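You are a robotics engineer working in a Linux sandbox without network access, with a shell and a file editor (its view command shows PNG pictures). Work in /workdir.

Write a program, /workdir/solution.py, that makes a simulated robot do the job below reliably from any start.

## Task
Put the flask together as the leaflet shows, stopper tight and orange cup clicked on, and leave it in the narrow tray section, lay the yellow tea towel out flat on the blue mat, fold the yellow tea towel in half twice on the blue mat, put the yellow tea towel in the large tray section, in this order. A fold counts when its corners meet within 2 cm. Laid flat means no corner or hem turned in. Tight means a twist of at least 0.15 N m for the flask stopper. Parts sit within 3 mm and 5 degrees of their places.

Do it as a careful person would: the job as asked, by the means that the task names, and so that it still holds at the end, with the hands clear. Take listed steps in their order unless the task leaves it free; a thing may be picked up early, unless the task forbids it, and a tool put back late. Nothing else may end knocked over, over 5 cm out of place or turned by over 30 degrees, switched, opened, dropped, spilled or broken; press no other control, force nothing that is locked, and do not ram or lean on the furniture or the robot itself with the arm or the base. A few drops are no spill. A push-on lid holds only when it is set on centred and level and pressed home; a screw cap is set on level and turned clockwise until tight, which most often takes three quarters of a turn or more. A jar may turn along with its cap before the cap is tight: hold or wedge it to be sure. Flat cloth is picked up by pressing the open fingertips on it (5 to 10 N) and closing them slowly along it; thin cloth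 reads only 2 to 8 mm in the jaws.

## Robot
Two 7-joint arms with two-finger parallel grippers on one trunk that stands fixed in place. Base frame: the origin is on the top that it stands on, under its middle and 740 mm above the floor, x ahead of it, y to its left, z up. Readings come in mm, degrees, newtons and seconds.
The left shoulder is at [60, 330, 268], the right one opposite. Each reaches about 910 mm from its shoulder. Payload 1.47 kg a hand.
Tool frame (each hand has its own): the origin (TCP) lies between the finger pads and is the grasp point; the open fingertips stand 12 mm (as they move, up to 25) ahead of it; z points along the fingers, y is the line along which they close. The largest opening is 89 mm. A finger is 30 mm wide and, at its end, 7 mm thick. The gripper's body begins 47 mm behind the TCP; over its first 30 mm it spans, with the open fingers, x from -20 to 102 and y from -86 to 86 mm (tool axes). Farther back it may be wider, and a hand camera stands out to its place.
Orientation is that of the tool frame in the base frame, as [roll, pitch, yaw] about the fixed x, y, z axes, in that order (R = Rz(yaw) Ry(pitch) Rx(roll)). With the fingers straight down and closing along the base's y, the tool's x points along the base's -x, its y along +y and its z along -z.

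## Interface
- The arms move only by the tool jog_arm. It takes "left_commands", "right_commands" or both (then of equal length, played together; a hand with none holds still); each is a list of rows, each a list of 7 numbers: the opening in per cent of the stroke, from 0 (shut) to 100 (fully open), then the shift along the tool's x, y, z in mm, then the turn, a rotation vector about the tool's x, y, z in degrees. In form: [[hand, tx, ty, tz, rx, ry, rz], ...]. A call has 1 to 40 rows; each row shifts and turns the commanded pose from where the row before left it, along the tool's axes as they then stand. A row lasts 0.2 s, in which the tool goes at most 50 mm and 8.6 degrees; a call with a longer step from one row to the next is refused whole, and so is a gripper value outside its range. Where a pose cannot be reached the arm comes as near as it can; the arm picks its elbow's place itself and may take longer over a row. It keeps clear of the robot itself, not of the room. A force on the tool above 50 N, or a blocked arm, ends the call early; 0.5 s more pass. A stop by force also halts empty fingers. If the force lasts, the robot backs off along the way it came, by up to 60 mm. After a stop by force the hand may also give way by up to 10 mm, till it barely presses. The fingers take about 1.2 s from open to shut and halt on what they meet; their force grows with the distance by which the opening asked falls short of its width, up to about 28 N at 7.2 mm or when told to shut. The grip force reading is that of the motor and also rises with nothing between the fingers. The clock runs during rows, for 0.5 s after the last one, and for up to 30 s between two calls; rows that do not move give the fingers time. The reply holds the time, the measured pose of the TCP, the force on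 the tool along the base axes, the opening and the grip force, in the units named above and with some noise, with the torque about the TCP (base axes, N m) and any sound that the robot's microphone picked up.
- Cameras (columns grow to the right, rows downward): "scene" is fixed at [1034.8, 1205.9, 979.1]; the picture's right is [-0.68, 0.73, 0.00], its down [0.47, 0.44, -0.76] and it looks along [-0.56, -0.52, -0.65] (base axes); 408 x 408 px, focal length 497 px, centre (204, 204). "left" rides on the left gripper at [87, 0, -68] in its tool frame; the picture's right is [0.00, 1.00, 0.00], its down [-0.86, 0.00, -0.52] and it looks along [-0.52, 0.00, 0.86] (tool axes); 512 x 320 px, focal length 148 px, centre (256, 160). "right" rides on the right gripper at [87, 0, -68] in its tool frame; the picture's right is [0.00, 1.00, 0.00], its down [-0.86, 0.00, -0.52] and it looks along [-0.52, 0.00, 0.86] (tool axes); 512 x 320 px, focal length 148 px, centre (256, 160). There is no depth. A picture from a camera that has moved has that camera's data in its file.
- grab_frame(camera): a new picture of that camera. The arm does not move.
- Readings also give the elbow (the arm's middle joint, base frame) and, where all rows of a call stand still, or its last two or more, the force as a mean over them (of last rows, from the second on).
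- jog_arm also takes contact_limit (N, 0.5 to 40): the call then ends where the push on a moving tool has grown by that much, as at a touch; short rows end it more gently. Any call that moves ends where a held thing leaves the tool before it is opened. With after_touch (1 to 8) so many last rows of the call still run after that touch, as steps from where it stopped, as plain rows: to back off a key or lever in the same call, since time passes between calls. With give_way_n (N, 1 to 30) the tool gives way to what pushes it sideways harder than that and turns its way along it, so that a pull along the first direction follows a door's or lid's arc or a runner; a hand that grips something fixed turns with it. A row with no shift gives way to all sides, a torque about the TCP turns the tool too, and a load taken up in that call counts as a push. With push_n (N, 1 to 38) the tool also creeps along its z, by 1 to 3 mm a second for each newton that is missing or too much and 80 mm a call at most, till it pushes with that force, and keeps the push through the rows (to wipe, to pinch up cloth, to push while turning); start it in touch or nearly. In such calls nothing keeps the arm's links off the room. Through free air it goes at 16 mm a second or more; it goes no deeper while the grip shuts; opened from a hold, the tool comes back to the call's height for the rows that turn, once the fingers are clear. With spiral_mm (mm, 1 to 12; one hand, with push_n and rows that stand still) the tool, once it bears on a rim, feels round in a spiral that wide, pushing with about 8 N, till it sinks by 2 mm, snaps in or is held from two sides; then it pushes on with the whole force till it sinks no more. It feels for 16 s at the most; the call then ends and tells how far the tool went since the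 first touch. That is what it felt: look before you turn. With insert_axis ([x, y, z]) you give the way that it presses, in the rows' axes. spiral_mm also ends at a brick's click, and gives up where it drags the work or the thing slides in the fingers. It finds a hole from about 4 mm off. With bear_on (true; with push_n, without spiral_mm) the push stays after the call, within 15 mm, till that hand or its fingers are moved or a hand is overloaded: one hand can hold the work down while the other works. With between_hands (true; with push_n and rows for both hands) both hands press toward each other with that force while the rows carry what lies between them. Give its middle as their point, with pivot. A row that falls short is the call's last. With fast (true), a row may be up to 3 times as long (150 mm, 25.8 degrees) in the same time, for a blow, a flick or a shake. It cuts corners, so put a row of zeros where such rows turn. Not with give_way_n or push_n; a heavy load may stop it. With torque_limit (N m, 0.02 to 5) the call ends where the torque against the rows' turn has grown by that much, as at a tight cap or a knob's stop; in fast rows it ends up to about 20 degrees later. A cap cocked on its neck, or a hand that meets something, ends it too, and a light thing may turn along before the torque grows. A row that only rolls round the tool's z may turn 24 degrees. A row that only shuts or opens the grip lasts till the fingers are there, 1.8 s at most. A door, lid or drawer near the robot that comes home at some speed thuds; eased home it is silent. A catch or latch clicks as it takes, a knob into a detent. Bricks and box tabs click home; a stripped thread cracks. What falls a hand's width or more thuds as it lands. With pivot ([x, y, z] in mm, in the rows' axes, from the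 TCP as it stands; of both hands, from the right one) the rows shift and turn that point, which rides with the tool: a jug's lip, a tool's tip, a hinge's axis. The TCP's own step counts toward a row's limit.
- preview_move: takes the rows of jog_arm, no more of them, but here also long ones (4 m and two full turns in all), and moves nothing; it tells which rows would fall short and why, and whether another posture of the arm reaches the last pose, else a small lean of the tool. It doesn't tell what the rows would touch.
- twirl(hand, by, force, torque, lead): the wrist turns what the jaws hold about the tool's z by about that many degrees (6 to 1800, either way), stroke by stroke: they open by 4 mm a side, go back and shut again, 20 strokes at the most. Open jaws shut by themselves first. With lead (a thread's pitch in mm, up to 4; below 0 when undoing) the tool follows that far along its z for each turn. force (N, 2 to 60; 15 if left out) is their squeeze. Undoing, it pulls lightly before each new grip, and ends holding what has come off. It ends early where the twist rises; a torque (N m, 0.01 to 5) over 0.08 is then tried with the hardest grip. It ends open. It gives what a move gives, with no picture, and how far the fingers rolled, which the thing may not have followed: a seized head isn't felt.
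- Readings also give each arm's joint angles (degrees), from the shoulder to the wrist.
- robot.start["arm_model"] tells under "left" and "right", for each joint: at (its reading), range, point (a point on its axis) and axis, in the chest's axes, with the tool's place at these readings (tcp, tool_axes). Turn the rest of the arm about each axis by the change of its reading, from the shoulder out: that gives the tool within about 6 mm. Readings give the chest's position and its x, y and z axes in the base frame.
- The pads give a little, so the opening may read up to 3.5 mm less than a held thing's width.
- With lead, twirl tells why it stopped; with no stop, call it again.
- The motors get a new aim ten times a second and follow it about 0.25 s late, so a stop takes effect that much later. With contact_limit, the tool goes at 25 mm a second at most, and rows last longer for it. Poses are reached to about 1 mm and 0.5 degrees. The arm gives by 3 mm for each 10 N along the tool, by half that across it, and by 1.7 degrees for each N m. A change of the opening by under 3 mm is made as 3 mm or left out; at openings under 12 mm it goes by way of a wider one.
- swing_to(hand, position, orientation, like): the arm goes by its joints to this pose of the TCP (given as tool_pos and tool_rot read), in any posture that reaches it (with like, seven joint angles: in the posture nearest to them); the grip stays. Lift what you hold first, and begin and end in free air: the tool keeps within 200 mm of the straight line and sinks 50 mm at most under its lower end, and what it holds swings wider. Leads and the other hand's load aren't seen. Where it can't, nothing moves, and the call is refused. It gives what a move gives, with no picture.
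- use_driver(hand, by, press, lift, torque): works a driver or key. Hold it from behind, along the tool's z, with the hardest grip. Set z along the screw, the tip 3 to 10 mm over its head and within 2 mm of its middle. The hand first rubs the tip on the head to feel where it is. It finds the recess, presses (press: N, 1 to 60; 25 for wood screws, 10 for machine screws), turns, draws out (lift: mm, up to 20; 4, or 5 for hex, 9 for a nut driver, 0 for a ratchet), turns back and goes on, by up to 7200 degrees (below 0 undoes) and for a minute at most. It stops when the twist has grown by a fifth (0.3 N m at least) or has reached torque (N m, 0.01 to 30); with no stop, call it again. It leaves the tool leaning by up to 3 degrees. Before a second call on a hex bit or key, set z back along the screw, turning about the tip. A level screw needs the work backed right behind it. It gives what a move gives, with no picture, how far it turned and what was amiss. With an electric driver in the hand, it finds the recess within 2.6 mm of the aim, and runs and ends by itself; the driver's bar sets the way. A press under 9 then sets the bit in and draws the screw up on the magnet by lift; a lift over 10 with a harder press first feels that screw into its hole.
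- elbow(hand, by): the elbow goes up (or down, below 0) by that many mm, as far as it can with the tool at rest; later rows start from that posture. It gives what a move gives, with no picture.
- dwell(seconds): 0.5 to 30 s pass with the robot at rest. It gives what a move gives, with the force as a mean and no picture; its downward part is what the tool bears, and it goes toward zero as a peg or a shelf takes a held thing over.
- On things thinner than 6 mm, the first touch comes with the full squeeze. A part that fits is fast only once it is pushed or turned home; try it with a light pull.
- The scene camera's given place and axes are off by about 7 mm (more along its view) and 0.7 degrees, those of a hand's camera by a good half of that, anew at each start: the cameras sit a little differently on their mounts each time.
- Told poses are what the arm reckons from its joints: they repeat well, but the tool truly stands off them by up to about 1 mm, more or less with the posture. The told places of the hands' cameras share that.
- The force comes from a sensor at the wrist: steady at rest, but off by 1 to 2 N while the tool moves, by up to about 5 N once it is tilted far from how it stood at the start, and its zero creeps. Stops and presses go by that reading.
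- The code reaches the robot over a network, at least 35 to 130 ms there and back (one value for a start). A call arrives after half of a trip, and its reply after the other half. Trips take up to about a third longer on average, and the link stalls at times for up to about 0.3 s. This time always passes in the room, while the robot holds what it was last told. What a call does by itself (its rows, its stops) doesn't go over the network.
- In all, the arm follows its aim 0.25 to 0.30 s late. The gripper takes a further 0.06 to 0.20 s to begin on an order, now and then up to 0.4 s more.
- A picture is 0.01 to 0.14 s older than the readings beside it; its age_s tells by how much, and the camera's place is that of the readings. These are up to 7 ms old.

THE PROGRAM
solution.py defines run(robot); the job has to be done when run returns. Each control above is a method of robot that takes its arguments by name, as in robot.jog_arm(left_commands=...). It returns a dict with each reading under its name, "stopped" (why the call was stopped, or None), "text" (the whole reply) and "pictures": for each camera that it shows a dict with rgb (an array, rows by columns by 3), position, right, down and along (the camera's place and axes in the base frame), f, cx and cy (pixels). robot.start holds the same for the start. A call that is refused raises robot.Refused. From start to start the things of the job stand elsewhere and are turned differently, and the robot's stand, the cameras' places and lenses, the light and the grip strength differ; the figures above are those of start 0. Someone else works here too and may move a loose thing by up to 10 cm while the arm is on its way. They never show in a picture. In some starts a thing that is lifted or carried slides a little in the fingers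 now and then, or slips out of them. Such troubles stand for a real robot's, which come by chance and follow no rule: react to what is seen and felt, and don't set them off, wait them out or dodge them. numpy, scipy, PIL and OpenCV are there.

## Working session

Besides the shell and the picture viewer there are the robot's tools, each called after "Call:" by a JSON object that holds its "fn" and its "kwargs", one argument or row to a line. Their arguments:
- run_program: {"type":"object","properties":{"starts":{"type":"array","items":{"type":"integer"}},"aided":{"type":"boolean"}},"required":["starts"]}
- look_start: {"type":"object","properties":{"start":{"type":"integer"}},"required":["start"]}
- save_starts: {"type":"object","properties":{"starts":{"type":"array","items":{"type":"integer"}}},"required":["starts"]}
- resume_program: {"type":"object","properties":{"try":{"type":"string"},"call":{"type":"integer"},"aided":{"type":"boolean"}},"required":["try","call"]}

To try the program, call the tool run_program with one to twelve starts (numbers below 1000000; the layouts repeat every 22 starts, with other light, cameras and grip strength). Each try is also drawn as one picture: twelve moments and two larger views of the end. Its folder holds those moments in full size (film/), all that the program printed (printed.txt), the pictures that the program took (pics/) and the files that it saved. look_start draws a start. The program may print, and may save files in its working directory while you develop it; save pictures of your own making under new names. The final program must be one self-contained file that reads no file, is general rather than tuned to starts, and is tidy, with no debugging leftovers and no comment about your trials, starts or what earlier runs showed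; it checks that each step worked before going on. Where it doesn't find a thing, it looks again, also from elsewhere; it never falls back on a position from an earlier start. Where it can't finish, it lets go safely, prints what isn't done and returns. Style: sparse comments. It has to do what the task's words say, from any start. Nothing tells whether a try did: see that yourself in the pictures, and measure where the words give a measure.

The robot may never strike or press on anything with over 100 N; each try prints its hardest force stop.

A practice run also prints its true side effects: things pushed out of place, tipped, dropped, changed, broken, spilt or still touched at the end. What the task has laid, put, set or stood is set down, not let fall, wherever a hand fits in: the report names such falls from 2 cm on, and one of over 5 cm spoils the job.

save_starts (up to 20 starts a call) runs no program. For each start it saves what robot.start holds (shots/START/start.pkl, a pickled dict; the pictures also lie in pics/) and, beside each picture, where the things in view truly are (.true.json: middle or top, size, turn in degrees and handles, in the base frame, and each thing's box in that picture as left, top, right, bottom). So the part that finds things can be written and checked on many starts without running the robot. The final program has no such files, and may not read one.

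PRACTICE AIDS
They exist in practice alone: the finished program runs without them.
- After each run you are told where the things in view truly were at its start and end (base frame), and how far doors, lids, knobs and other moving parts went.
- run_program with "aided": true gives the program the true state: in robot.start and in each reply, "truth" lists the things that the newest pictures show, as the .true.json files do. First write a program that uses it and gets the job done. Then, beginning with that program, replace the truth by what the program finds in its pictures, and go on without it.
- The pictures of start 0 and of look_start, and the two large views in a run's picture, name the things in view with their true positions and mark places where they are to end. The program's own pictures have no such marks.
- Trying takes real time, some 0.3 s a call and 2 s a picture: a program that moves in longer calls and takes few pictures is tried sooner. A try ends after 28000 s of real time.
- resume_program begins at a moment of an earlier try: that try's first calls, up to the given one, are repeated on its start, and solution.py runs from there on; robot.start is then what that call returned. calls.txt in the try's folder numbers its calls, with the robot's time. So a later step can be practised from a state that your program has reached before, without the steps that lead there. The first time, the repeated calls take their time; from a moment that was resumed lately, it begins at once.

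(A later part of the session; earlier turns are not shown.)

```bash
cd /workdir; mkdir -p viz; cat > t_ov.py <<'E'
import pickle,json,numpy as np,cv2
ims=[]
for i in range(26):
    s=pickle.load(open(f'shots/{i}/start.pkl','rb'))
    im=s['pictures']['scene']['rgb'][:,:,::-1].copy()
    cv2.putText(im,str(i),(5,400),0,0.8,(0,0,255),2)
    ims.append(im)
    T={}
    for c in ('scene','left','right'):
        for t in json.load(open(f'shots/{i}/pics/000_{c}.true.json'))['things']: T[t['name']]=t
    print('==',i,'L',s['left_tool_pos'],'R',s['right_tool_pos'],'cam',s['pictures']['scene']['position'],s['pictures']['scene']['f'],s['pictures']['left']['f'],s['pictures']['right']['f'])
    for n,t in T.items():
        print('   ',n,t.get('centre',t.get('top')),t.get('size'),t.get('yaw'),t.get('tilt',''),t.get('lies_open',''),t.get('top_z',''))
for k in range(0,24,6):
    cv2.imwrite(f'viz/ov{k//6}.png',np.vstack([np.hstack(ims[k:k+3]),np.hstack(ims[k+3:k+6])]))
E
python3 t_ov.py
```

```text
== 0 L [351.8, 362.5, 335.0] R [461.7, 34.7, 248.9] cam [1034.8 1205.9  979.1] 497.4 148.3 148.3
    narrow tray section [136.0, 811.0, 6.0] [208.0, 78.0] 91.0   
    flask body [148.0, 599.0, 69.0] [58.0, 58.0, 136.0] 172.0 1  
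    tea strainer [475.0, 618.0, 21.0] [22.0, 22.0, 42.0] 49.0 0  
    white cup [315.0, 630.0, 20.0] [47.0, 46.0, 40.0] 86.0 0  
    flask stopper [421.0, 658.0, 16.0] [39.0, 38.0, 31.0] 103.0 0  
    orange cup [236.0, 651.0, 26.0] [58.0, 57.0, 52.0] 92.0 0  
    yellow tea towel [268.0, 377.0, 19.0] None None  0.26 52.0
    blue mat [267.0, 327.0, 1.0] [510.0, 400.0] 90.0   
    large tray section [305.0, 814.0, 6.0] [208.0, 248.0] 91.0   
    green shorts [281.0, -72.0, 30.0] None None  0.23 101.0
== 1 L [68.7, 730.5, 277.5] R [386.6, 61.9, 308.1] cam [ 515.5  439.1 1133. ] 404.9 148.3 148.3
    narrow tray section [153.0, 777.0, 6.0] [208.0, 78.0] 89.0   
    flask body [123.0, 606.0, 68.0] [58.0, 58.0, 136.0] -93.0 0  
    tea strainer [488.0, 498.0, 21.0] [22.0, 22.0, 42.0] 26.0 0  
    white cup [411.0, 600.0, 20.0] [47.0, 46.0, 40.0] 16.0 0  
    flask stopper [303.0, 589.0, 16.0] [39.0, 38.0, 31.0] 112.0 0  
    orange cup [205.0, 606.0, 26.0] [58.0, 57.0, 52.0] 107.0 0  
    yellow tea towel [307.0, 326.0, 22.0] None None  0.24 62.0
    blue mat [267.0, 277.0, 1.0] [510.0, 400.0] 90.0   
    large tray section [322.0, 773.0, 6.0] [208.0, 248.0] 89.0   
    flask leaflet [-40.0, 652.0, 133.0] [420.0, 193.0, 265.0] 89.0 0  
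    picnic tray [280.0, 774.0, 14.0] [220.0, 345.0, 28.0] 89.0 0  
    green shorts [281.0, -122.0, 30.0] None None  0.23 101.0
== 2 L [68.5, 730.5, 253.1] R [388.6, 49.3, 338.3] cam [ 496.1  505.  1114.2] 392.3 148.3 148.3
    narrow tray section [130.0, 823.0, 6.0] [208.0, 78.0] 86.0   
    flask body [106.0, 649.0, 68.0] [58.0, 58.0, 136.0] -89.0 0  
    tea strainer [500.0, 694.0, 21.0] [22.0, 22.0, 42.0] 52.0 0  
    white cup [308.0, 642.0, 20.0] [47.0, 46.0, 40.0] 81.0 0  
    flask stopper [429.0, 644.0, 16.0] [39.0, 38.0, 31.0] 40.0 0  
    orange cup [199.0, 641.0, 26.0] [58.0, 57.0, 52.0] -113.0 0  
    yellow tea towel [230.0, 400.0, 20.0] None None  0.26 58.0
    blue mat [267.0, 327.0, 1.0] [510.0, 400.0] 90.0   
    large tray section [299.0, 812.0, 6.0] [208.0, 248.0] 86.0   
    flask leaflet [-73.0, 646.0, 133.0] [420.0, 193.0, 265.0] 91.0 0  
    picnic tray [257.0, 815.0, 14.0] [220.0, 345.0, 28.0] 86.0 0  
    green shorts [281.0, -72.0, 30.0] None None  0.23 101.0
== 3 L [68.4, 730.7, 329.7] R [389.6, 40.0, 318.6] cam [ 567.9  236.3 1084. ] 365.6 148.3 148.3
    narrow tray section [162.0, 831.0, 6.0] [208.0, 78.0] 86.0   
    flask body [105.0, 636.0, 68.0] [58.0, 58.0, 136.0] 94.0 0  
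    tea strainer [303.0, 665.0, 21.0] [22.0, 22.0, 42.0] -43.0 0  
    white cup [396.0, 629.0, 20.0] [47.0, 46.0, 40.0] 4.0 0  
    flask stopper [496.0, 543.0, 16.0] [39.0, 38.0, 31.0] -124.0 0  
    orange cup [238.0, 635.0, 26.0] [58.0, 57.0, 52.0] 84.0 0  
    yellow tea towel [232.0, 372.0, 22.0] None None  0.24 60.0
    blue mat [267.0, 327.0, 1.0] [510.0, 400.0] 90.0   
    large tray section [330.0, 819.0, 6.0] [208.0, 248.0] 86.0   
    flask leaflet [-75.0, 680.0, 133.0] [420.0, 193.0, 265.0] 87.0 0  
    green shorts [281.0, -72.0, 30.0] None None  0.23 101.0
    picnic tray [288.0, 822.0, 14.0] [220.0, 345.0, 28.0] 86.0 0  
== 4 L [68.1, 730.2, 254.9] R [384.2, 76.8, 326.8] cam [ 601.9  342.  1054.9] 360.7 148.3 148.3
    narrow tray section [147.0, 817.0, 6.0] [208.0, 78.0] 95.0   
    flask body [84.0, 646.0, 68.0] [58.0, 58.0, 136.0] -161.0 0  
    tea strainer [474.0, 630.0, 21.0] [22.0, 22.0, 42.0] -133.0 0  
    white cup [248.0, 626.0, 20.0] [47.0, 46.0, 40.0] 17.0 0  
    flask stopper [356.0, 645.0, 16.0] [39.0, 38.0, 31.0] -67.0 0  
    orange cup [169.0, 645.0, 26.0] [58.0, 57.0, 52.0] 98.0 0  
    yellow tea towel [300.0, 405.0, 18.0] None None  0.32 55.0
    blue mat [267.0, 327.0, 1.0] [510.0, 400.0] 90.0   
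    large tray section [316.0, 831.0, 6.0] [208.0, 248.0] 95.0   
    flask leaflet [-75.0, 638.0, 133.0] [420.0, 193.0, 265.0] 89.0 0  
    picnic tray [274.0, 827.0, 14.0] [220.0, 345.0, 28.0] 95.0 0  
    green shorts [281.0, -72.0, 30.0] None None  0.23 101.0
== 5 L [68.6, 730.3, 345.7] R [461.6, 34.2, 254.3] cam [ 501.6  754.8 1080.2] 380.1 148.3 148.3
    narrow tray section [174.0, 829.0, 6.0] [208.0, 78.0] 87.0   
    flask body [145.0, 653.0, 68.0] [58.0, 58.0, 136.0] -177.0 0  
    tea strainer [419.0, 666.0, 21.0] [22.0, 22.0, 42.0] 12.0 0  
    white cup [317.0, 652.0, 20.0] [47.0, 46.0, 40.0] -90.0 0  
    flask stopper [433.0, 603.0, 16.0] [39.0, 38.0, 31.0] -45.0 2  
    orange cup [245.0, 653.0, 26.0] [58.0, 57.0, 52.0] 89.0 0  
    yellow tea towel [285.0, 378.0, 21.0] None None  0.25 59.0
    blue mat [267.0, 327.0, 1.0] [510.0, 400.0] 90.0   
    large tray section [342.0, 819.0, 6.0] [208.0, 248.0] 87.0   
    flask leaflet [-44.0, 669.0, 133.0] [420.0, 193.0, 265.0] 85.0 0  
    green shorts [281.0, -72.0, 30.0] None None  0.23 101.0
    picnic tray [300.0, 822.0, 14.0] [220.0, 345.0, 28.0] 87.0 0  
== 6 L [68.3, 730.3, 333.8] R [462.5, 17.0, 256.4] cam [ 756.5  412.6 1078.2] 394.9 148.3 148.3
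    narrow tray section [160.0, 812.0, 6.0] [208.0, 78.0] 91.0   
    flask body [115.0, 656.0, 68.0] [58.0, 58.0, 136.0] 179.0 0  
    tea strainer [459.0, 673.0, 21.0] [22.0, 22.0, 42.0] 80.0 0  
    white cup [430.0, 599.0, 21.0] [47.0, 46.0, 40.0] 141.0 2  
    flask stopper [217.0, 635.0, 16.0] [39.0, 38.0, 31.0] 55.0 0  
    orange cup [324.0, 648.0, 26.0] [58.0, 57.0, 52.0] -12.0 0  
    yellow tea towel [315.0, 409.0, 23.0] None None  0.22 61.0
    blue mat [267.0, 327.0, 1.0] [510.0, 400.0] 90.0   
    large tray section [329.0, 814.0, 6.0] [208.0, 248.0] 91.0   
    flask leaflet [-45.0, 714.0, 133.0] [420.0, 193.0, 265.0] 90.0 0  
    green shorts [281.0, -72.0, 30.0] None None  0.23 101.0
    picnic tray [287.0, 813.0, 14.0] [220.0, 345.0, 28.0] 91.0 0  
== 7 L [68.6, 730.8, 342.3] R [456.3, 77.0, 251.9] cam [ 470.   667.6 1078.6] 345.2 148.3 148.3
    narrow tray section [174.0, 774.0, 6.0] [208.0, 78.0] 92.0   
    flask body [129.0, 602.0, 68.0] [58.0, 58.0, 136.0] 78.0 0  
    tea strainer [499.0, 586.0, 21.0] [22.0, 22.0, 42.0] 38.0 0  
    white cup [288.0, 591.0, 20.0] [47.0, 46.0, 40.0] 71.0 0  
    flask stopper [398.0, 590.0, 16.0] [39.0, 38.0, 31.0] -27.0 0  
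    orange cup [211.0, 595.0, 26.0] [58.0, 57.0, 52.0] 96.0 0  
    yellow tea towel [287.0, 313.0, 20.0] None None  0.3 63.0
    blue mat [267.0, 277.0, 1.0] [510.0, 400.0] 90.0   
    large tray section [343.0, 780.0, 6.0] [208.0, 248.0] 92.0   
    flask leaflet [-47.0, 659.0, 133.0] [420.0, 193.0, 265.0] 88.0 0  
    green shorts [281.0, -122.0, 30.0] None None  0.23 101.0
    picnic tray [301.0, 778.0, 14.0] [220.0, 345.0, 28.0] 92.0 0  
== 8 L [68.0, 730.6, 345.9] R [383.7, 77.3, 318.2] cam [ 471.2  555.9 1120.2] 357.1 148.3 148.3
    narrow tray section [151.0, 825.0, 6.0] [208.0, 78.0] 90.0   
    flask body [127.0, 639.0, 68.0] [58.0, 58.0, 136.0] 82.0 0  
    tea strainer [454.0, 678.0, 21.0] [22.0, 22.0, 42.0] 151.0 0  
    white cup [390.0, 655.0, 20.0] [47.0, 46.0, 40.0] 39.0 0  
    flask stopper [469.0, 610.0, 16.0] [39.0, 38.0, 31.0] 168.0 0  
    orange cup [269.0, 653.0, 26.0] [58.0, 57.0, 52.0] -162.0 0  
    yellow tea towel [286.0, 377.0, 21.0] None None  0.27 85.0
    blue mat [267.0, 327.0, 1.0] [510.0, 400.0] 90.0   
    large tray section [320.0, 825.0, 6.0] [208.0, 248.0] 90.0   
    flask leaflet [-73.0, 654.0, 133.0] [420.0, 193.0, 265.0] 91.0 0  
    green shorts [281.0, -72.0, 30.0] None None  0.23 101.0
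    picnic tray [278.0, 825.0, 14.0] [220.0, 345.0, 28.0] 90.0 0  
== 9 L [68.4, 730.6, 341.8] R [453.8, 90.1, 296.3] cam [ 505.4  590.8 1098.6] 329.1 148.3 148.3
    narrow tray section [149.0, 815.0, 6.0] [208.0, 78.0] 93.0   
    flask body [136.0, 630.0, 68.0] [58.0, 58.0, 136.0] -138.0 0  
    tea strainer [483.0, 784.0, 21.0] [22.0, 22.0, 42.0] -160.0 0  
    white cup [359.0, 660.0, 20.0] [47.0, 46.0, 40.0] 93.0 0  
    flask stopper [441.0, 619.0, 16.0] [39.0, 38.0, 31.0] 165.0 0  
    orange cup [237.0, 642.0, 26.0] [58.0, 57.0, 52.0] 90.0 0  
    yellow tea towel [239.0, 373.0, 21.0] None None  0.24 59.0
    blue mat [267.0, 327.0, 1.0] [510.0, 400.0] 90.0   
    large tray section [318.0, 822.0, 6.0] [208.0, 248.0] 93.0   
    flask leaflet [-46.0, 698.0, 133.0] [420.0, 193.0, 265.0] 82.0 0  
    green shorts [281.0, -72.0, 30.0] None None  0.23 101.0
    picnic tray [276.0, 820.0, 14.0] [220.0, 345.0, 28.0] 93.0 0  
== 10 L [69.0, 730.2, 314.5] R [460.7, 41.8, 267.6] cam [ 518.3  486.4 1085.2] 372.0 148.3 148.3
    narrow tray section [138.0, 748.0, 6.0] [208.0, 78.0] 92.0   
    flask body [129.0, 578.0, 68.0] [58.0, 58.0, 136.0] -172.0 0  
    tea strainer [463.0, 601.0, 21.0] [22.0, 22.0, 42.0] -44.0 0  
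    white cup [320.0, 592.0, 20.0] [47.0, 46.0, 40.0] 96.0 0  
    flask stopper [382.0, 592.0, 16.0] [39.0, 38.0, 31.0] 90.0 0  
    orange cup [237.0, 592.0, 26.0] [58.0, 57.0, 52.0] 90.0 0  
    yellow tea towel [296.0, 328.0, 18.0] None None  0.32 58.0
    blue mat [267.0, 277.0, 1.0] [510.0, 400.0] 90.0   
    large tray section [307.0, 753.0, 6.0] [208.0, 248.0] 92.0   
    flask leaflet [-58.0, 624.0, 133.0] [420.0, 193.0, 265.0] 93.0 0  
    green shorts [281.0, -122.0, 30.0] None None  0.23 101.0
    picnic tray [265.0, 752.0, 14.0] [220.0, 345.0, 28.0] 92.0 0  
== 11 L [67.6, 730.5, 345.7] R [459.2, 60.0, 238.5] cam [687.1 918.1 930.1] 369.8 148.3 148.3
    narrow tray section [174.0, 823.0, 6.0] [208.0, 78.0] 89.0   
    flask body [131.0, 649.0, 68.0] [58.0, 58.0, 136.0] 99.0 0  
    tea strainer [407.0, 676.0, 21.0] [22.0, 22.0, 42.0] -167.0 0  
    white cup [321.0, 642.0, 20.0] [47.0, 46.0, 40.0] 55.0 0  
    flask stopper [414.0, 596.0, 16.0] [39.0, 38.0, 31.0] 168.0 2  
    orange cup [236.0, 633.0, 26.0] [58.0, 57.0, 52.0] 90.0 0  
    yellow tea towel [265.0, 394.0, 18.0] None None  0.3 57.0
    blue mat [267.0, 327.0, 1.0] [510.0, 400.0] 90.0   
    large tray section [342.0, 820.0, 6.0] [208.0, 248.0] 89.0   
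    flask leaflet [-61.0, 664.0, 133.0] [420.0, 193.0, 265.0] 86.0 0  
    green shorts [281.0, -72.0, 30.0] None None  0.23 101.0
    picnic tray [300.0, 821.0, 14.0] [220.0, 345.0, 28.0] 89.0 0  
== 12 L [68.2, 730.3, 268.2] R [455.0, 84.6, 255.1] cam [ 492.9  713.7 1066.5] 352.1 148.3 148.3
    narrow tray section [135.0, 767.0, 6.0] [208.0, 78.0] 92.0   
    flask body [128.0, 595.0, 68.0] [58.0, 58.0, 136.0] -129.0 0  
    tea strainer [470.0, 622.0, 21.0] [22.0, 22.0, 42.0] 179.0 0  
    white cup [325.0, 591.0, 20.0] [47.0, 46.0, 40.0] 90.0 0  
    flask stopper [404.0, 615.0, 16.0] [39.0, 38.0, 31.0] 105.0 0  
    orange cup [227.0, 599.0, 26.0] [58.0, 57.0, 52.0] 65.0 0  
    yellow tea towel [309.0, 352.0, 22.0] None None  0.28 56.0
    blue mat [267.0, 277.0, 1.0] [510.0, 400.0] 90.0   
    large tray section [304.0, 774.0, 6.0] [208.0, 248.0] 92.0   
    flask leaflet [-52.0, 670.0, 133.0] [420.0, 193.0, 265.0] 86.0 0  
    picnic tray [262.0, 772.0, 14.0] [220.0, 345.0, 28.0] 92.0 0  
    green shorts [281.0, -122.0, 30.0] None None  0.23 101.0
== 13 L [68.2, 730.3, 345.7] R [388.2, 50.7, 293.3] cam [ 650.   356.5 1039.8] 344.1 148.3 148.3
    narrow tray section [175.0, 823.0, 6.0] [208.0, 78.0] 93.0   
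    flask body [120.0, 658.0, 68.0] [58.0, 58.0, 136.0] -94.0 0  
    tea strainer [450.0, 644.0, 21.0] [22.0, 22.0, 42.0] -120.0 0  
    white cup [319.0, 632.0, 20.0] [47.0, 46.0, 40.0] 102.0 0  
    flask stopper [393.0, 649.0, 16.0] [39.0, 38.0, 31.0] 77.0 0  
    orange cup [201.0, 645.0, 26.0] [58.0, 57.0, 52.0] 98.0 0  
    yellow tea towel [289.0, 390.0, 20.0] None None  0.26 56.0
    blue mat [267.0, 327.0, 1.0] [510.0, 400.0] 90.0   
    large tray section [344.0, 832.0, 6.0] [208.0, 248.0] 93.0   
    green shorts [281.0, -72.0, 30.0] None None  0.23 101.0
    flask leaflet [-86.0, 649.0, 133.0] [420.0, 193.0, 265.0] 90.0 0  
    picnic tray [302.0, 830.0, 14.0] [220.0, 345.0, 28.0] 93.0 0  
== 14 L [68.1, 730.3, 247.2] R [462.6, 2.0, 323.5] cam [ 518.2  616.5 1091.3] 354.1 148.3 148.3
    narrow tray section [149.0, 790.0, 6.0] [208.0, 78.0] 90.0   
    flask body [136.0, 625.0, 68.0] [58.0, 58.0, 136.0] -32.0 0  
    tea strainer [458.0, 636.0, 21.0] [22.0, 22.0, 42.0] 97.0 0  
    white cup [309.0, 632.0, 20.0] [47.0, 46.0, 40.0] 91.0 0  
    flask stopper [373.0, 637.0, 16.0] [39.0, 38.0, 31.0] -154.0 0  
    orange cup [237.0, 623.0, 26.0] [58.0, 57.0, 52.0] 172.0 0  
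    yellow tea towel [284.0, 381.0, 22.0] None None  0.24 61.0
    blue mat [267.0, 327.0, 1.0] [510.0, 400.0] 90.0   
    large tray section [318.0, 790.0, 6.0] [208.0, 248.0] 90.0   
    flask leaflet [-78.0, 678.0, 133.0] [420.0, 193.0, 265.0] 90.0 0  
    picnic tray [276.0, 790.0, 14.0] [220.0, 345.0, 28.0] 90.0 0  
    green shorts [281.0, -72.0, 30.0] None None  0.23 101.0
== 15 L [68.4, 730.5, 286.7] R [389.1, 46.2, 280.7] cam [ 544.1  226.7 1071.6] 353.6 148.3 148.3
    narrow tray section [158.0, 829.0, 6.0] [208.0, 78.0] 84.0   
    flask body [135.0, 643.0, 68.0] [58.0, 58.0, 136.0] 93.0 0  
    tea strainer [480.0, 614.0, 21.0] [22.0, 22.0, 42.0] 31.0 0  
    white cup [318.0, 637.0, 20.0] [47.0, 46.0, 40.0] 96.0 0  
    flask stopper [390.0, 653.0, 16.0] [39.0, 38.0, 31.0] 177.0 0  
    orange cup [231.0, 635.0, 26.0] [58.0, 57.0, 52.0] 93.0 0  
    yellow tea towel [231.0, 423.0, 21.0] None None  0.23 63.0
    blue mat [267.0, 327.0, 1.0] [510.0, 400.0] 90.0   
    large tray section [326.0, 812.0, 6.0] [208.0, 248.0] 84.0   
    flask leaflet [-47.0, 656.0, 133.0] [420.0, 193.0, 265.0] 93.0 0  
    green shorts [281.0, -72.0, 30.0] None None  0.23 101.0
    picnic tray [284.0, 816.0, 14.0] [220.0, 345.0, 28.0] 84.0 0  
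== 16 L [68.3, 730.5, 262.2] R [458.1, 62.1, 242.8] cam [ 673.8  480.4 1438.8] 560.5 148.3 148.3
    narrow tray section [138.0, 829.0, 6.0] [208.0, 78.0] 87.0   
    flask body [116.0, 644.0, 68.0] [58.0, 58.0, 136.0] -44.0 0  
    tea strainer [450.0, 677.0, 21.0] [22.0, 22.0, 42.0] 90.0 0  
    white cup [338.0, 649.0, 20.0] [47.0, 46.0, 40.0] 99.0 0  
    flask stopper [408.0, 594.0, 16.0] [39.0, 38.0, 31.0] 120.0 2  
    orange cup [224.0, 640.0, 26.0] [58.0, 57.0, 52.0] 88.0 0  
    yellow tea towel [269.0, 352.0, 21.0] None None  0.25 56.0
    blue mat [267.0, 327.0, 1.0] [510.0, 400.0] 90.0   
    large tray section [307.0, 821.0, 6.0] [208.0, 248.0] 87.0   
    flask leaflet [-52.0, 699.0, 133.0] [420.0, 193.0, 265.0] 87.0 0  
    green shorts [281.0, -72.0, 30.0] None None  0.23 101.0
    picnic tray [265.0, 823.0, 14.0] [220.0, 345.0, 28.0] 87.0 0  
== 17 L [68.8, 730.3, 267.0] R [388.3, 51.3, 313.5] cam [ 522.5  742.6 1075.5] 366.1 148.3 148.3
    narrow tray section [172.0, 830.0, 6.0] [208.0, 78.0] 88.0   
    flask body [128.0, 652.0, 68.0] [58.0, 58.0, 136.0] -20.0 0  
    tea strainer [414.0, 673.0, 21.0] [22.0, 22.0, 42.0] -101.0 0  
    white cup [287.0, 634.0, 20.0] [47.0, 46.0, 40.0] 95.0 0  
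    flask stopper [380.0, 619.0, 16.0] [39.0, 38.0, 31.0] -177.0 0  
    orange cup [213.0, 640.0, 26.0] [58.0, 57.0, 52.0] 89.0 0  
    yellow tea towel [282.0, 376.0, 18.0] None None  0.3 53.0
    blue mat [267.0, 327.0, 1.0] [510.0, 400.0] 90.0   
    large tray section [341.0, 824.0, 6.0] [208.0, 248.0] 88.0   
    flask leaflet [-51.0, 660.0, 133.0] [420.0, 193.0, 265.0] 89.0 0  
    green shorts [281.0, -72.0, 30.0] None None  0.23 101.0
    picnic tray [299.0, 825.0, 14.0] [220.0, 345.0, 28.0] 88.0 0  
== 18 L [68.4, 730.3, 345.9] R [462.7, 11.3, 327.1] cam [ 639.5  303.8 1112.1] 392.6 148.3 148.3
    narrow tray section [142.0, 826.0, 6.0] [208.0, 78.0] 91.0   
    flask body [112.0, 646.0, 68.0] [58.0, 58.0, 136.0] 37.0 0  
    tea strainer [464.0, 669.0, 21.0] [22.0, 22.0, 42.0] 69.0 0  
    white cup [414.0, 608.0, 21.0] [47.0, 46.0, 40.0] -89.0 1  
    flask stopper [345.0, 643.0, 16.0] [39.0, 38.0, 31.0] -1.0 0  
    orange cup [259.0, 636.0, 26.0] [58.0, 57.0, 52.0] 91.0 0  
    yellow tea towel [291.0, 354.0, 21.0] None None  0.27 66.0
    blue mat [267.0, 327.0, 1.0] [510.0, 400.0] 90.0   
    large tray section [311.0, 829.0, 6.0] [208.0, 248.0] 91.0   
    flask leaflet [-51.0, 694.0, 133.0] [420.0, 193.0, 265.0] 93.0 0  
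    green shorts [281.0, -72.0, 30.0] None None  0.23 101.0
    picnic tray [269.0, 828.0, 14.0] [220.0, 345.0, 28.0] 91.0 0  
== 19 L [68.5, 730.1, 346.0] R [387.2, 57.5, 315.2] cam [ 625.1  801.7 1424.2] 523.4 148.3 148.3
    narrow tray section [158.0, 763.0, 6.0] [208.0, 78.0] 92.0   
    flask body [145.0, 584.0, 68.0] [58.0, 58.0, 136.0] -56.0 0  
    tea strainer [328.0, 618.0, 21.0] [22.0, 22.0, 42.0] 49.0 0  
    white cup [462.0, 594.0, 20.0] [47.0, 46.0, 40.0] -23.0 0  
    flask stopper [364.0, 556.0, 16.0] [39.0, 38.0, 31.0] 92.0 2  
    orange cup [261.0, 597.0, 26.0] [58.0, 57.0, 52.0] 0.0 0  
    yellow tea towel [277.0, 322.0, 17.0] None None  0.32 57.0
    blue mat [267.0, 277.0, 1.0] [510.0, 400.0] 90.0   
    large tray section [326.0, 767.0, 6.0] [208.0, 248.0] 92.0   
    flask leaflet [-47.0, 622.0, 133.0] [420.0, 193.0, 265.0] 91.0 0  
    green shorts [281.0, -122.0, 30.0] None None  0.23 101.0
    picnic tray [284.0, 766.0, 14.0] [220.0, 345.0, 28.0] 92.0 0  
== 20 L [68.5, 730.2, 266.4] R [459.9, 52.9, 271.9] cam [ 502.3  785.8 1051.9] 355.5 148.3 148.3
    narrow tray section [145.0, 821.0, 6.0] [208.0, 78.0] 91.0   
    flask body [145.0, 660.0, 68.0] [58.0, 58.0, 136.0] 76.0 0  
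    tea strainer [459.0, 668.0, 21.0] [22.0, 22.0, 42.0] -154.0 0  
    white cup [307.0, 633.0, 20.0] [47.0, 46.0, 40.0] 93.0 0  
    flask stopper [381.0, 658.0, 16.0] [39.0, 38.0, 31.0] 87.0 0  
    orange cup [236.0, 643.0, 26.0] [58.0, 57.0, 52.0] 85.0 0  
    yellow tea towel [281.0, 424.0, 18.0] None None  0.29 52.0
    blue mat [267.0, 327.0, 1.0] [510.0, 400.0] 90.0   
    large tray section [314.0, 826.0, 6.0] [208.0, 248.0] 91.0   
    flask leaflet [-72.0, 688.0, 133.0] [420.0, 193.0, 265.0] 87.0 0  
    green shorts [281.0, -72.0, 30.0] None None  0.23 101.0
    picnic tray [272.0, 824.0, 14.0] [220.0, 345.0, 28.0] 91.0 0  
== 21 L [68.4, 730.5, 329.1] R [388.4, 49.6, 297.4] cam [ 516.   639.  1093.6] 348.0 148.3 148.3
    narrow tray section [153.0, 820.0, 6.0] [208.0, 78.0] 92.0   
    flask body [124.0, 654.0, 68.0] [58.0, 58.0, 136.0] -93.0 0  
    tea strainer [464.0, 656.0, 21.0] [22.0, 22.0, 42.0] 147.0 0  
    white cup [303.0, 662.0, 20.0] [47.0, 46.0, 40.0] -167.0 0  
    flask stopper [384.0, 611.0, 16.0] [39.0, 38.0, 31.0] 38.0 0  
    orange cup [214.0, 650.0, 26.0] [58.0, 57.0, 52.0] -109.0 0  
    yellow tea towel [288.0, 377.0, 17.0] None None  0.3 55.0
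    blue mat [267.0, 327.0, 1.0] [510.0, 400.0] 90.0   
    large tray section [322.0, 826.0, 6.0] [208.0, 248.0] 92.0   
    flask leaflet [-45.0, 664.0, 133.0] [420.0, 193.0, 265.0] 87.0 0  
    green shorts [281.0, -72.0, 30.0] None None  0.23 101.0
    picnic tray [280.0, 825.0, 14.0] [220.0, 345.0, 28.0] 92.0 0  
== 22 L [68.5, 730.3, 346.1] R [462.3, 5.6, 306.1] cam [ 603.9  349.7 1092.7] 385.1 148.3 148.3
    narrow tray section [136.0, 811.0, 6.0] [208.0, 78.0] 91.0   
    flask body [148.0, 599.0, 69.0] [58.0, 58.0, 136.0] 172.0 1  
    tea strainer [475.0, 618.0, 21.0] [22.0, 22.0, 42.0] 49.0 0  
    white cup [315.0, 630.0, 20.0] [47.0, 46.0, 40.0] 86.0 0  
    flask stopper [421.0, 658.0, 16.0] [39.0, 38.0, 31.0] 103.0 0  
    orange cup [236.0, 651.0, 26.0] [58.0, 57.0, 52.0] 92.0 0  
    yellow tea towel [268.0, 377.0, 19.0] None None  0.26 52.0
    blue mat [267.0, 327.0, 1.0] [510.0, 400.0] 90.0   
    large tray section [305.0, 814.0, 6.0] [208.0, 248.0] 91.0   
    flask leaflet [-54.0, 677.0, 133.0] [420.0, 193.0, 265.0] 88.0 0  
    green shorts [281.0, -72.0, 30.0] None None  0.23 101.0
    picnic tray [263.0, 813.0, 14.0] [220.0, 345.0, 28.0] 91.0 0  
== 23 L [68.0, 730.2, 310.2] R [462.8, 3.2, 264.7] cam [ 561.9  184.3 1096.5] 367.9 148.3 148.3
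    narrow tray section [153.0, 777.0, 6.0] [208.0, 78.0] 89.0   
    flask body [123.0, 606.0, 68.0] [58.0, 58.0, 136.0] -93.0 0  
    tea strainer [488.0, 498.0, 21.0] [22.0, 22.0, 42.0] 26.0 0  
    white cup [411.0, 600.0, 20.0] [47.0, 46.0, 40.0] 16.0 0  
    flask stopper [303.0, 589.0, 16.0] [39.0, 38.0, 31.0] 112.0 0  
    orange cup [205.0, 606.0, 26.0] [58.0, 57.0, 52.0] 107.0 0  
    yellow tea towel [307.0, 326.0, 22.0] None None  0.24 62.0
    blue mat [267.0, 277.0, 1.0] [510.0, 400.0] 90.0   
    large tray section [322.0, 773.0, 6.0] [208.0, 248.0] 89.0   
    flask leaflet [-40.0, 652.0, 133.0] [420.0, 193.0, 265.0] 89.0 0  
    green shorts [281.0, -122.0, 30.0] None None  0.23 101.0
    picnic tray [280.0, 774.0, 14.0] [220.0, 345.0, 28.0] 89.0 0  
== 24 L [319.4, 485.6, 320.9] R [387.6, 57.9, 309.8] cam [1121.3 1636.1 1132.9] 560.5 148.3 148.3
    narrow tray section [130.0, 823.0, 6.0] [208.0, 78.0] 86.0   
    flask body [106.0, 649.0, 68.0] [58.0, 58.0, 136.0] -89.0 0  
    tea strainer [500.0, 694.0, 21.0] [22.0, 22.0, 42.0] 52.0 0  
    white cup [308.0, 642.0, 20.0] [47.0, 46.0, 40.0] 81.0 0  
    flask stopper [429.0, 644.0, 16.0] [39.0, 38.0, 31.0] 40.0 0  
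    orange cup [199.0, 641.0, 26.0] [58.0, 57.0, 52.0] -113.0 0  
    yellow tea towel [230.0, 400.0, 20.0] None None  0.26 58.0
    blue mat [267.0, 327.0, 1.0] [510.0, 400.0] 90.0   
    large tray section [299.0, 812.0, 6.0] [208.0, 248.0] 86.0   
    green shorts [281.0, -72.0, 30.0] None None  0.23 101.0
== 25 L [68.2, 729.8, 306.7] R [458.9, 63.4, 247.4] cam [ 466.5  715.4 1103.7] 353.8 148.3 148.3
    narrow tray section [162.0, 831.0, 6.0] [208.0, 78.0] 86.0   
    flask body [105.0, 636.0, 68.0] [58.0, 58.0, 136.0] 94.0 0  
    tea strainer [302.0, 665.0, 21.0] [22.0, 22.0, 42.0] -43.0 0  
    white cup [396.0, 630.0, 20.0] [47.0, 46.0, 40.0] 4.0 0  
    flask stopper [496.0, 543.0, 16.0] [39.0, 38.0, 31.0] -124.0 0  
    orange cup [238.0, 635.0, 26.0] [58.0, 57.0, 52.0] 84.0 0  
    yellow tea towel [232.0, 372.0, 22.0] None None  0.24 60.0
    large tray section [330.0, 819.0, 6.0] [208.0, 248.0] 86.0   
    flask leaflet [-76.0, 680.0, 133.0] [420.0, 193.0, 265.0] 87.0 0  
    green shorts [281.0, -72.0, 30.0] None None  0.23 101.0
    picnic tray [288.0, 822.0, 14.0] [220.0, 345.0, 28.0] 86.0 0  
```

View /workdir/viz/ov0.png

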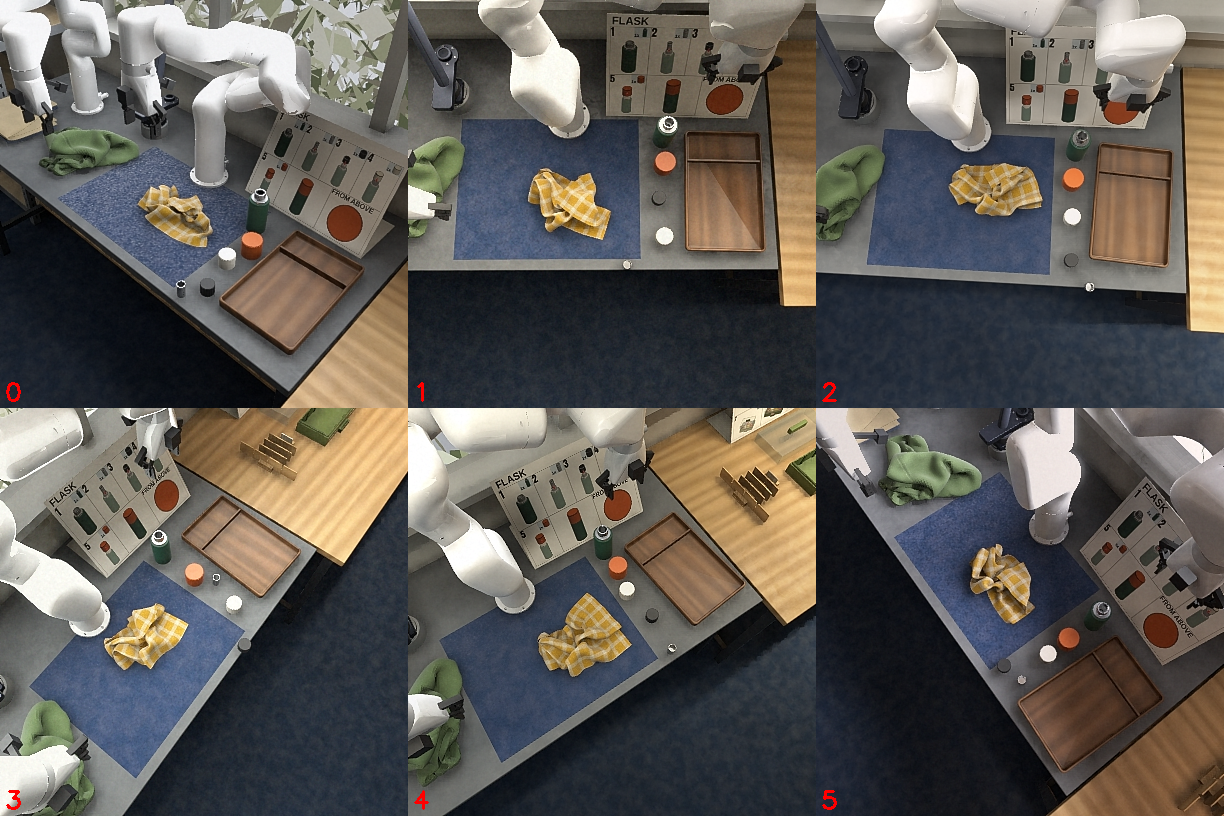

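View /workdir/viz/ov2.png

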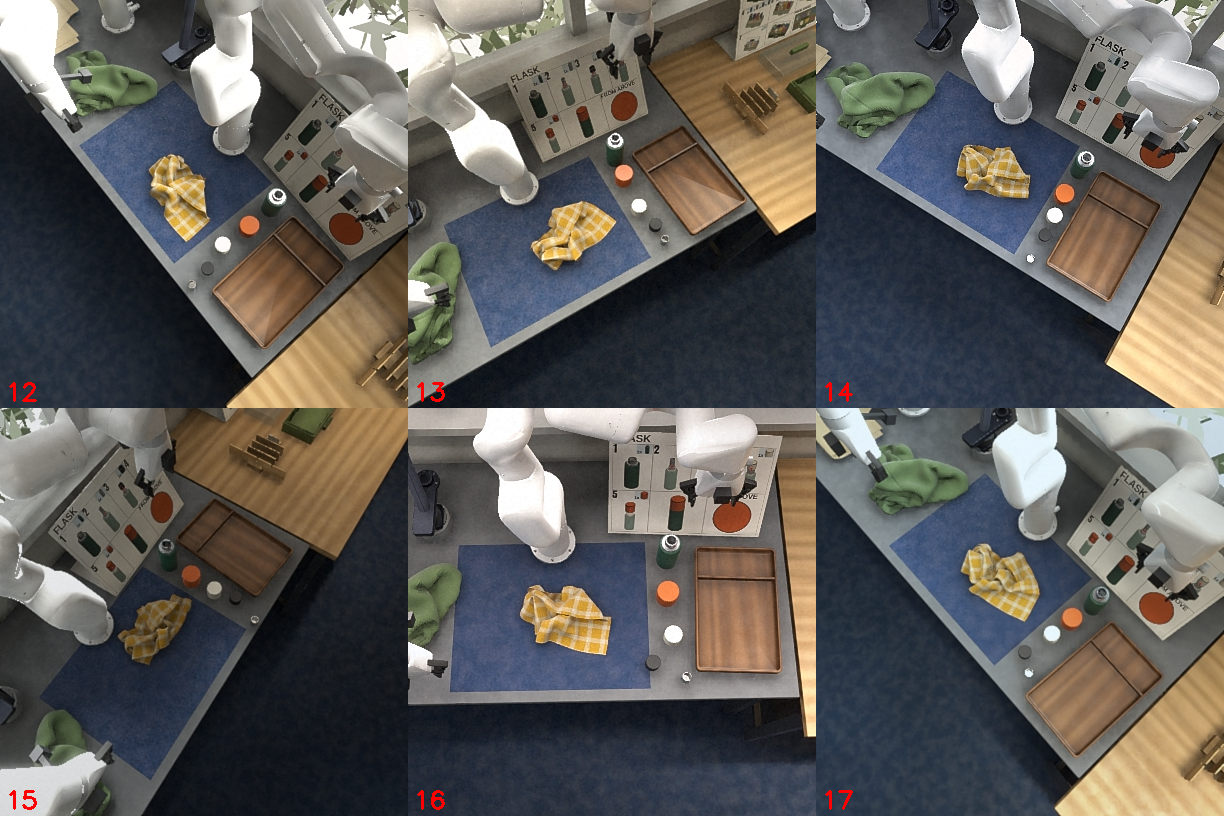

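View /workdir/runs/002_start1/pics/000_left.png

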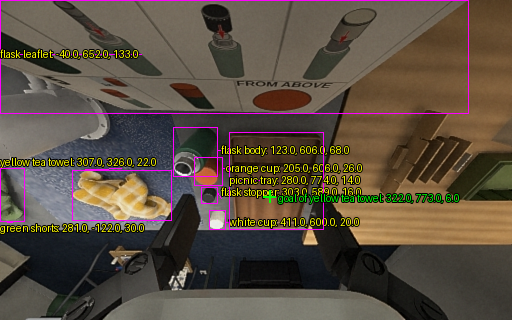

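```bash
cd /workdir; cat > t_leaf.py <<'E'
import pickle,json,numpy as np,cv2
s=pickle.load(open('shots/16/start.pkl','rb'))
im=s['pictures']['scene']['rgb'][:,:,::-1]
a=cv2.resize(im[10:300,190:400],None,fx=4,fy=4,interpolation=cv2.INTER_CUBIC)
s=pickle.load(open('shots/0/start.pkl','rb'))
im=s['pictures']['scene']['rgb'][:,:,::-1]
b=cv2.resize(im[70:360,160:408],None,fx=4,fy=4,interpolation=cv2.INTER_CUBIC)
cv2.imwrite('viz/a.png',np.hstack([a,b]))
for i in range(26):
    s=pickle.load(open(f'shots/{i}/start.pkl','rb'))
    print(i,s['left_joint angles'],s['right_joint angles'],s['chest position'], s['arm_model']['left']['point'][0],s['arm_model']['right']['point'][0])
E
python3 t_leaf.py
```

```text
0 [71.9, -63.2, -41.5, 127.6, -37.7, 104.7, -141.0] [34.6, 13.4, 8.6, 96.9, -2.1, 69.8, -136.3] [-0.2, -0.1, 268.1] [60.0, 330.0, 0.0] [60.0, -330.0, 0.0]
1 [-85.9, -14.9, -2.6, 124.2, -0.7, 70.6, 91.8] [43.8, 6.1, 6.8, 96.5, -0.7, 77.4, -129.3] [0.0, -0.1, 268.2] [60.0, 330.0, 0.0] [60.0, -330.0, 0.0]
2 [-87.3, -14.0, -1.4, 127.5, -0.3, 66.7, 91.5] [45.0, 4.6, 4.3, 93.3, -0.4, 82.0, -130.6] [-0.0, -0.0, 267.8] [60.0, 330.0, 0.0] [60.0, -330.0, 0.0]
3 [-86.5, -15.3, -2.0, 116.0, -0.6, 79.2, 91.8] [44.4, 3.1, 4.1, 98.4, -0.2, 78.5, -131.5] [0.0, 0.1, 268.0] [60.0, 330.0, 0.0] [60.0, -330.0, 0.0]
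4 [-88.0, -14.2, -0.8, 127.3, -0.2, 67.0, 91.3] [46.4, 8.2, 5.6, 90.9, -0.8, 81.0, -128.0] [-0.1, 0.1, 268.0] [60.0, 330.0, 0.0] [60.0, -330.0, 0.0]
5 [-86.3, -15.1, -2.2, 113.3, -0.6, 81.8, 91.7] [36.1, 13.2, 6.9, 96.3, -1.7, 70.6, -136.6] [0.0, 0.1, 268.0] [60.0, 330.0, 0.0] [60.0, -330.0, 0.0]
6 [-86.5, -15.2, -2.0, 115.4, -0.5, 79.8, 91.7] [32.3, 11.0, 9.3, 98.9, -1.9, 70.3, -137.9] [-0.1, 0.1, 268.0] [60.0, 330.0, 0.0] [60.0, -330.0, 0.0]
7 [-86.1, -15.1, -2.3, 113.8, -0.5, 81.2, 91.7] [42.3, 18.5, 4.2, 89.3, -1.5, 72.3, -133.3] [-0.0, 0.1, 267.9] [60.0, 330.0, 0.0] [60.0, -330.0, 0.0]
8 [-86.9, -15.1, -1.7, 113.3, -0.4, 81.8, 91.6] [46.6, 8.2, 5.4, 92.3, -0.8, 79.6, -128.0] [-0.2, 0.0, 268.2] [60.0, 330.0, 0.0] [60.0, -330.0, 0.0]
9 [-86.8, -15.2, -1.7, 114.0, -0.5, 81.1, 91.6] [43.4, 19.9, 4.4, 80.1, -1.5, 80.0, -132.1] [-0.1, -0.0, 268.0] [60.0, 330.0, 0.0] [60.0, -330.0, 0.0]
10 [-86.7, -15.3, -1.8, 118.6, -0.5, 76.8, 91.7] [37.1, 13.8, 6.6, 93.2, -1.6, 73.1, -136.0] [-0.1, 0.2, 268.0] [60.0, 330.0, 0.0] [60.0, -330.0, 0.0]
11 [-87.7, -15.1, -1.0, 113.2, -0.3, 81.8, 91.5] [40.8, 16.6, 4.2, 94.1, -1.3, 69.4, -134.8] [-0.0, 0.1, 268.0] [60.0, 330.0, 0.0] [60.0, -330.0, 0.0]
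12 [-87.9, -14.6, -0.9, 125.5, -0.3, 69.1, 91.4] [42.9, 19.4, 4.3, 87.5, -1.5, 73.2, -132.6] [-0.1, -0.1, 268.2] [60.0, 330.0, 0.0] [60.0, -330.0, 0.0]
13 [-86.9, -15.1, -1.7, 113.2, -0.4, 81.9, 91.6] [44.4, 4.6, 5.1, 100.8, -0.4, 74.6, -130.5] [-0.1, -0.2, 268.0] [60.0, 330.0, 0.0] [60.0, -330.0, 0.0]
14 [-88.7, -13.9, -0.1, 128.3, -0.1, 65.5, 91.2] [28.1, 8.7, 12.6, 90.9, -1.9, 80.6, -139.1] [0.0, -0.0, 268.0] [60.0, 330.0, 0.0] [60.0, -330.0, 0.0]
15 [-86.8, -15.0, -1.8, 122.9, -0.5, 72.1, 91.6] [43.6, 4.3, 5.4, 103.2, -0.4, 72.5, -130.8] [-0.0, 0.0, 267.9] [60.0, 330.0, 0.0] [60.0, -330.0, 0.0]
16 [-87.3, -14.4, -1.3, 126.3, -0.4, 68.1, 91.5] [39.8, 16.8, 5.5, 93.3, -1.6, 70.0, -134.4] [0.1, -0.2, 268.1] [60.0, 330.0, 0.0] [60.0, -330.0, 0.0]
17 [-87.9, -14.6, -0.8, 125.7, -0.2, 68.9, 91.4] [45.7, 4.6, 3.8, 97.4, -0.3, 78.0, -130.5] [0.1, -0.0, 268.0] [60.0, 330.0, 0.0] [60.0, -330.0, 0.0]
18 [-86.3, -15.1, -2.2, 113.2, -0.6, 81.9, 91.7] [30.7, 10.0, 10.8, 88.6, -1.9, 81.6, -138.3] [0.0, -0.0, 268.1] [60.0, 330.0, 0.0] [60.0, -330.0, 0.0]
19 [-86.9, -15.1, -1.7, 113.2, -0.4, 81.9, 91.6] [45.7, 5.5, 4.4, 96.1, -0.4, 78.5, -129.9] [-0.1, 0.1, 268.0] [60.0, 330.0, 0.0] [60.0, -330.0, 0.0]
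20 [-87.8, -14.6, -0.9, 125.7, -0.3, 68.9, 91.4] [39.8, 15.1, 4.7, 90.7, -1.3, 74.2, -135.4] [-0.0, 0.1, 268.0] [60.0, 330.0, 0.0] [60.0, -330.0, 0.0]
21 [-87.6, -15.2, -1.0, 116.1, -0.3, 79.2, 91.4] [45.8, 4.5, 3.5, 100.2, -0.3, 75.3, -130.6] [0.0, -0.1, 267.9] [60.0, 330.0, 0.0] [60.0, -330.0, 0.0]
22 [-86.3, -15.1, -2.2, 113.2, -0.6, 81.9, 91.7] [30.7, 9.0, 10.0, 93.3, -1.6, 77.9, -139.1] [0.0, -0.1, 268.1] [60.0, 330.0, 0.0] [60.0, -330.0, 0.0]
23 [-85.9, -15.3, -2.6, 119.2, -0.7, 76.1, 91.8] [29.6, 9.2, 10.8, 99.9, -1.8, 71.1, -139.1] [0.2, 0.1, 268.2] [60.0, 330.0, 0.0] [60.0, -330.0, 0.0]
24 [-41.6, -35.1, 7.8, 132.7, 4.5, 82.2, 144.0] [45.8, 5.6, 4.3, 96.9, -0.5, 77.5, -129.8] [0.1, 0.1, 267.9] [60.0, 330.0, 0.0] [60.0, -330.0, 0.0]
25 [-87.2, -15.3, -1.4, 119.8, -0.3, 75.5, 91.5] [41.0, 16.8, 4.2, 92.4, -1.3, 70.8, -134.5] [0.0, -0.0, 267.8] [60.0, 330.0, 0.0] [60.0, -330.0, 0.0]
```

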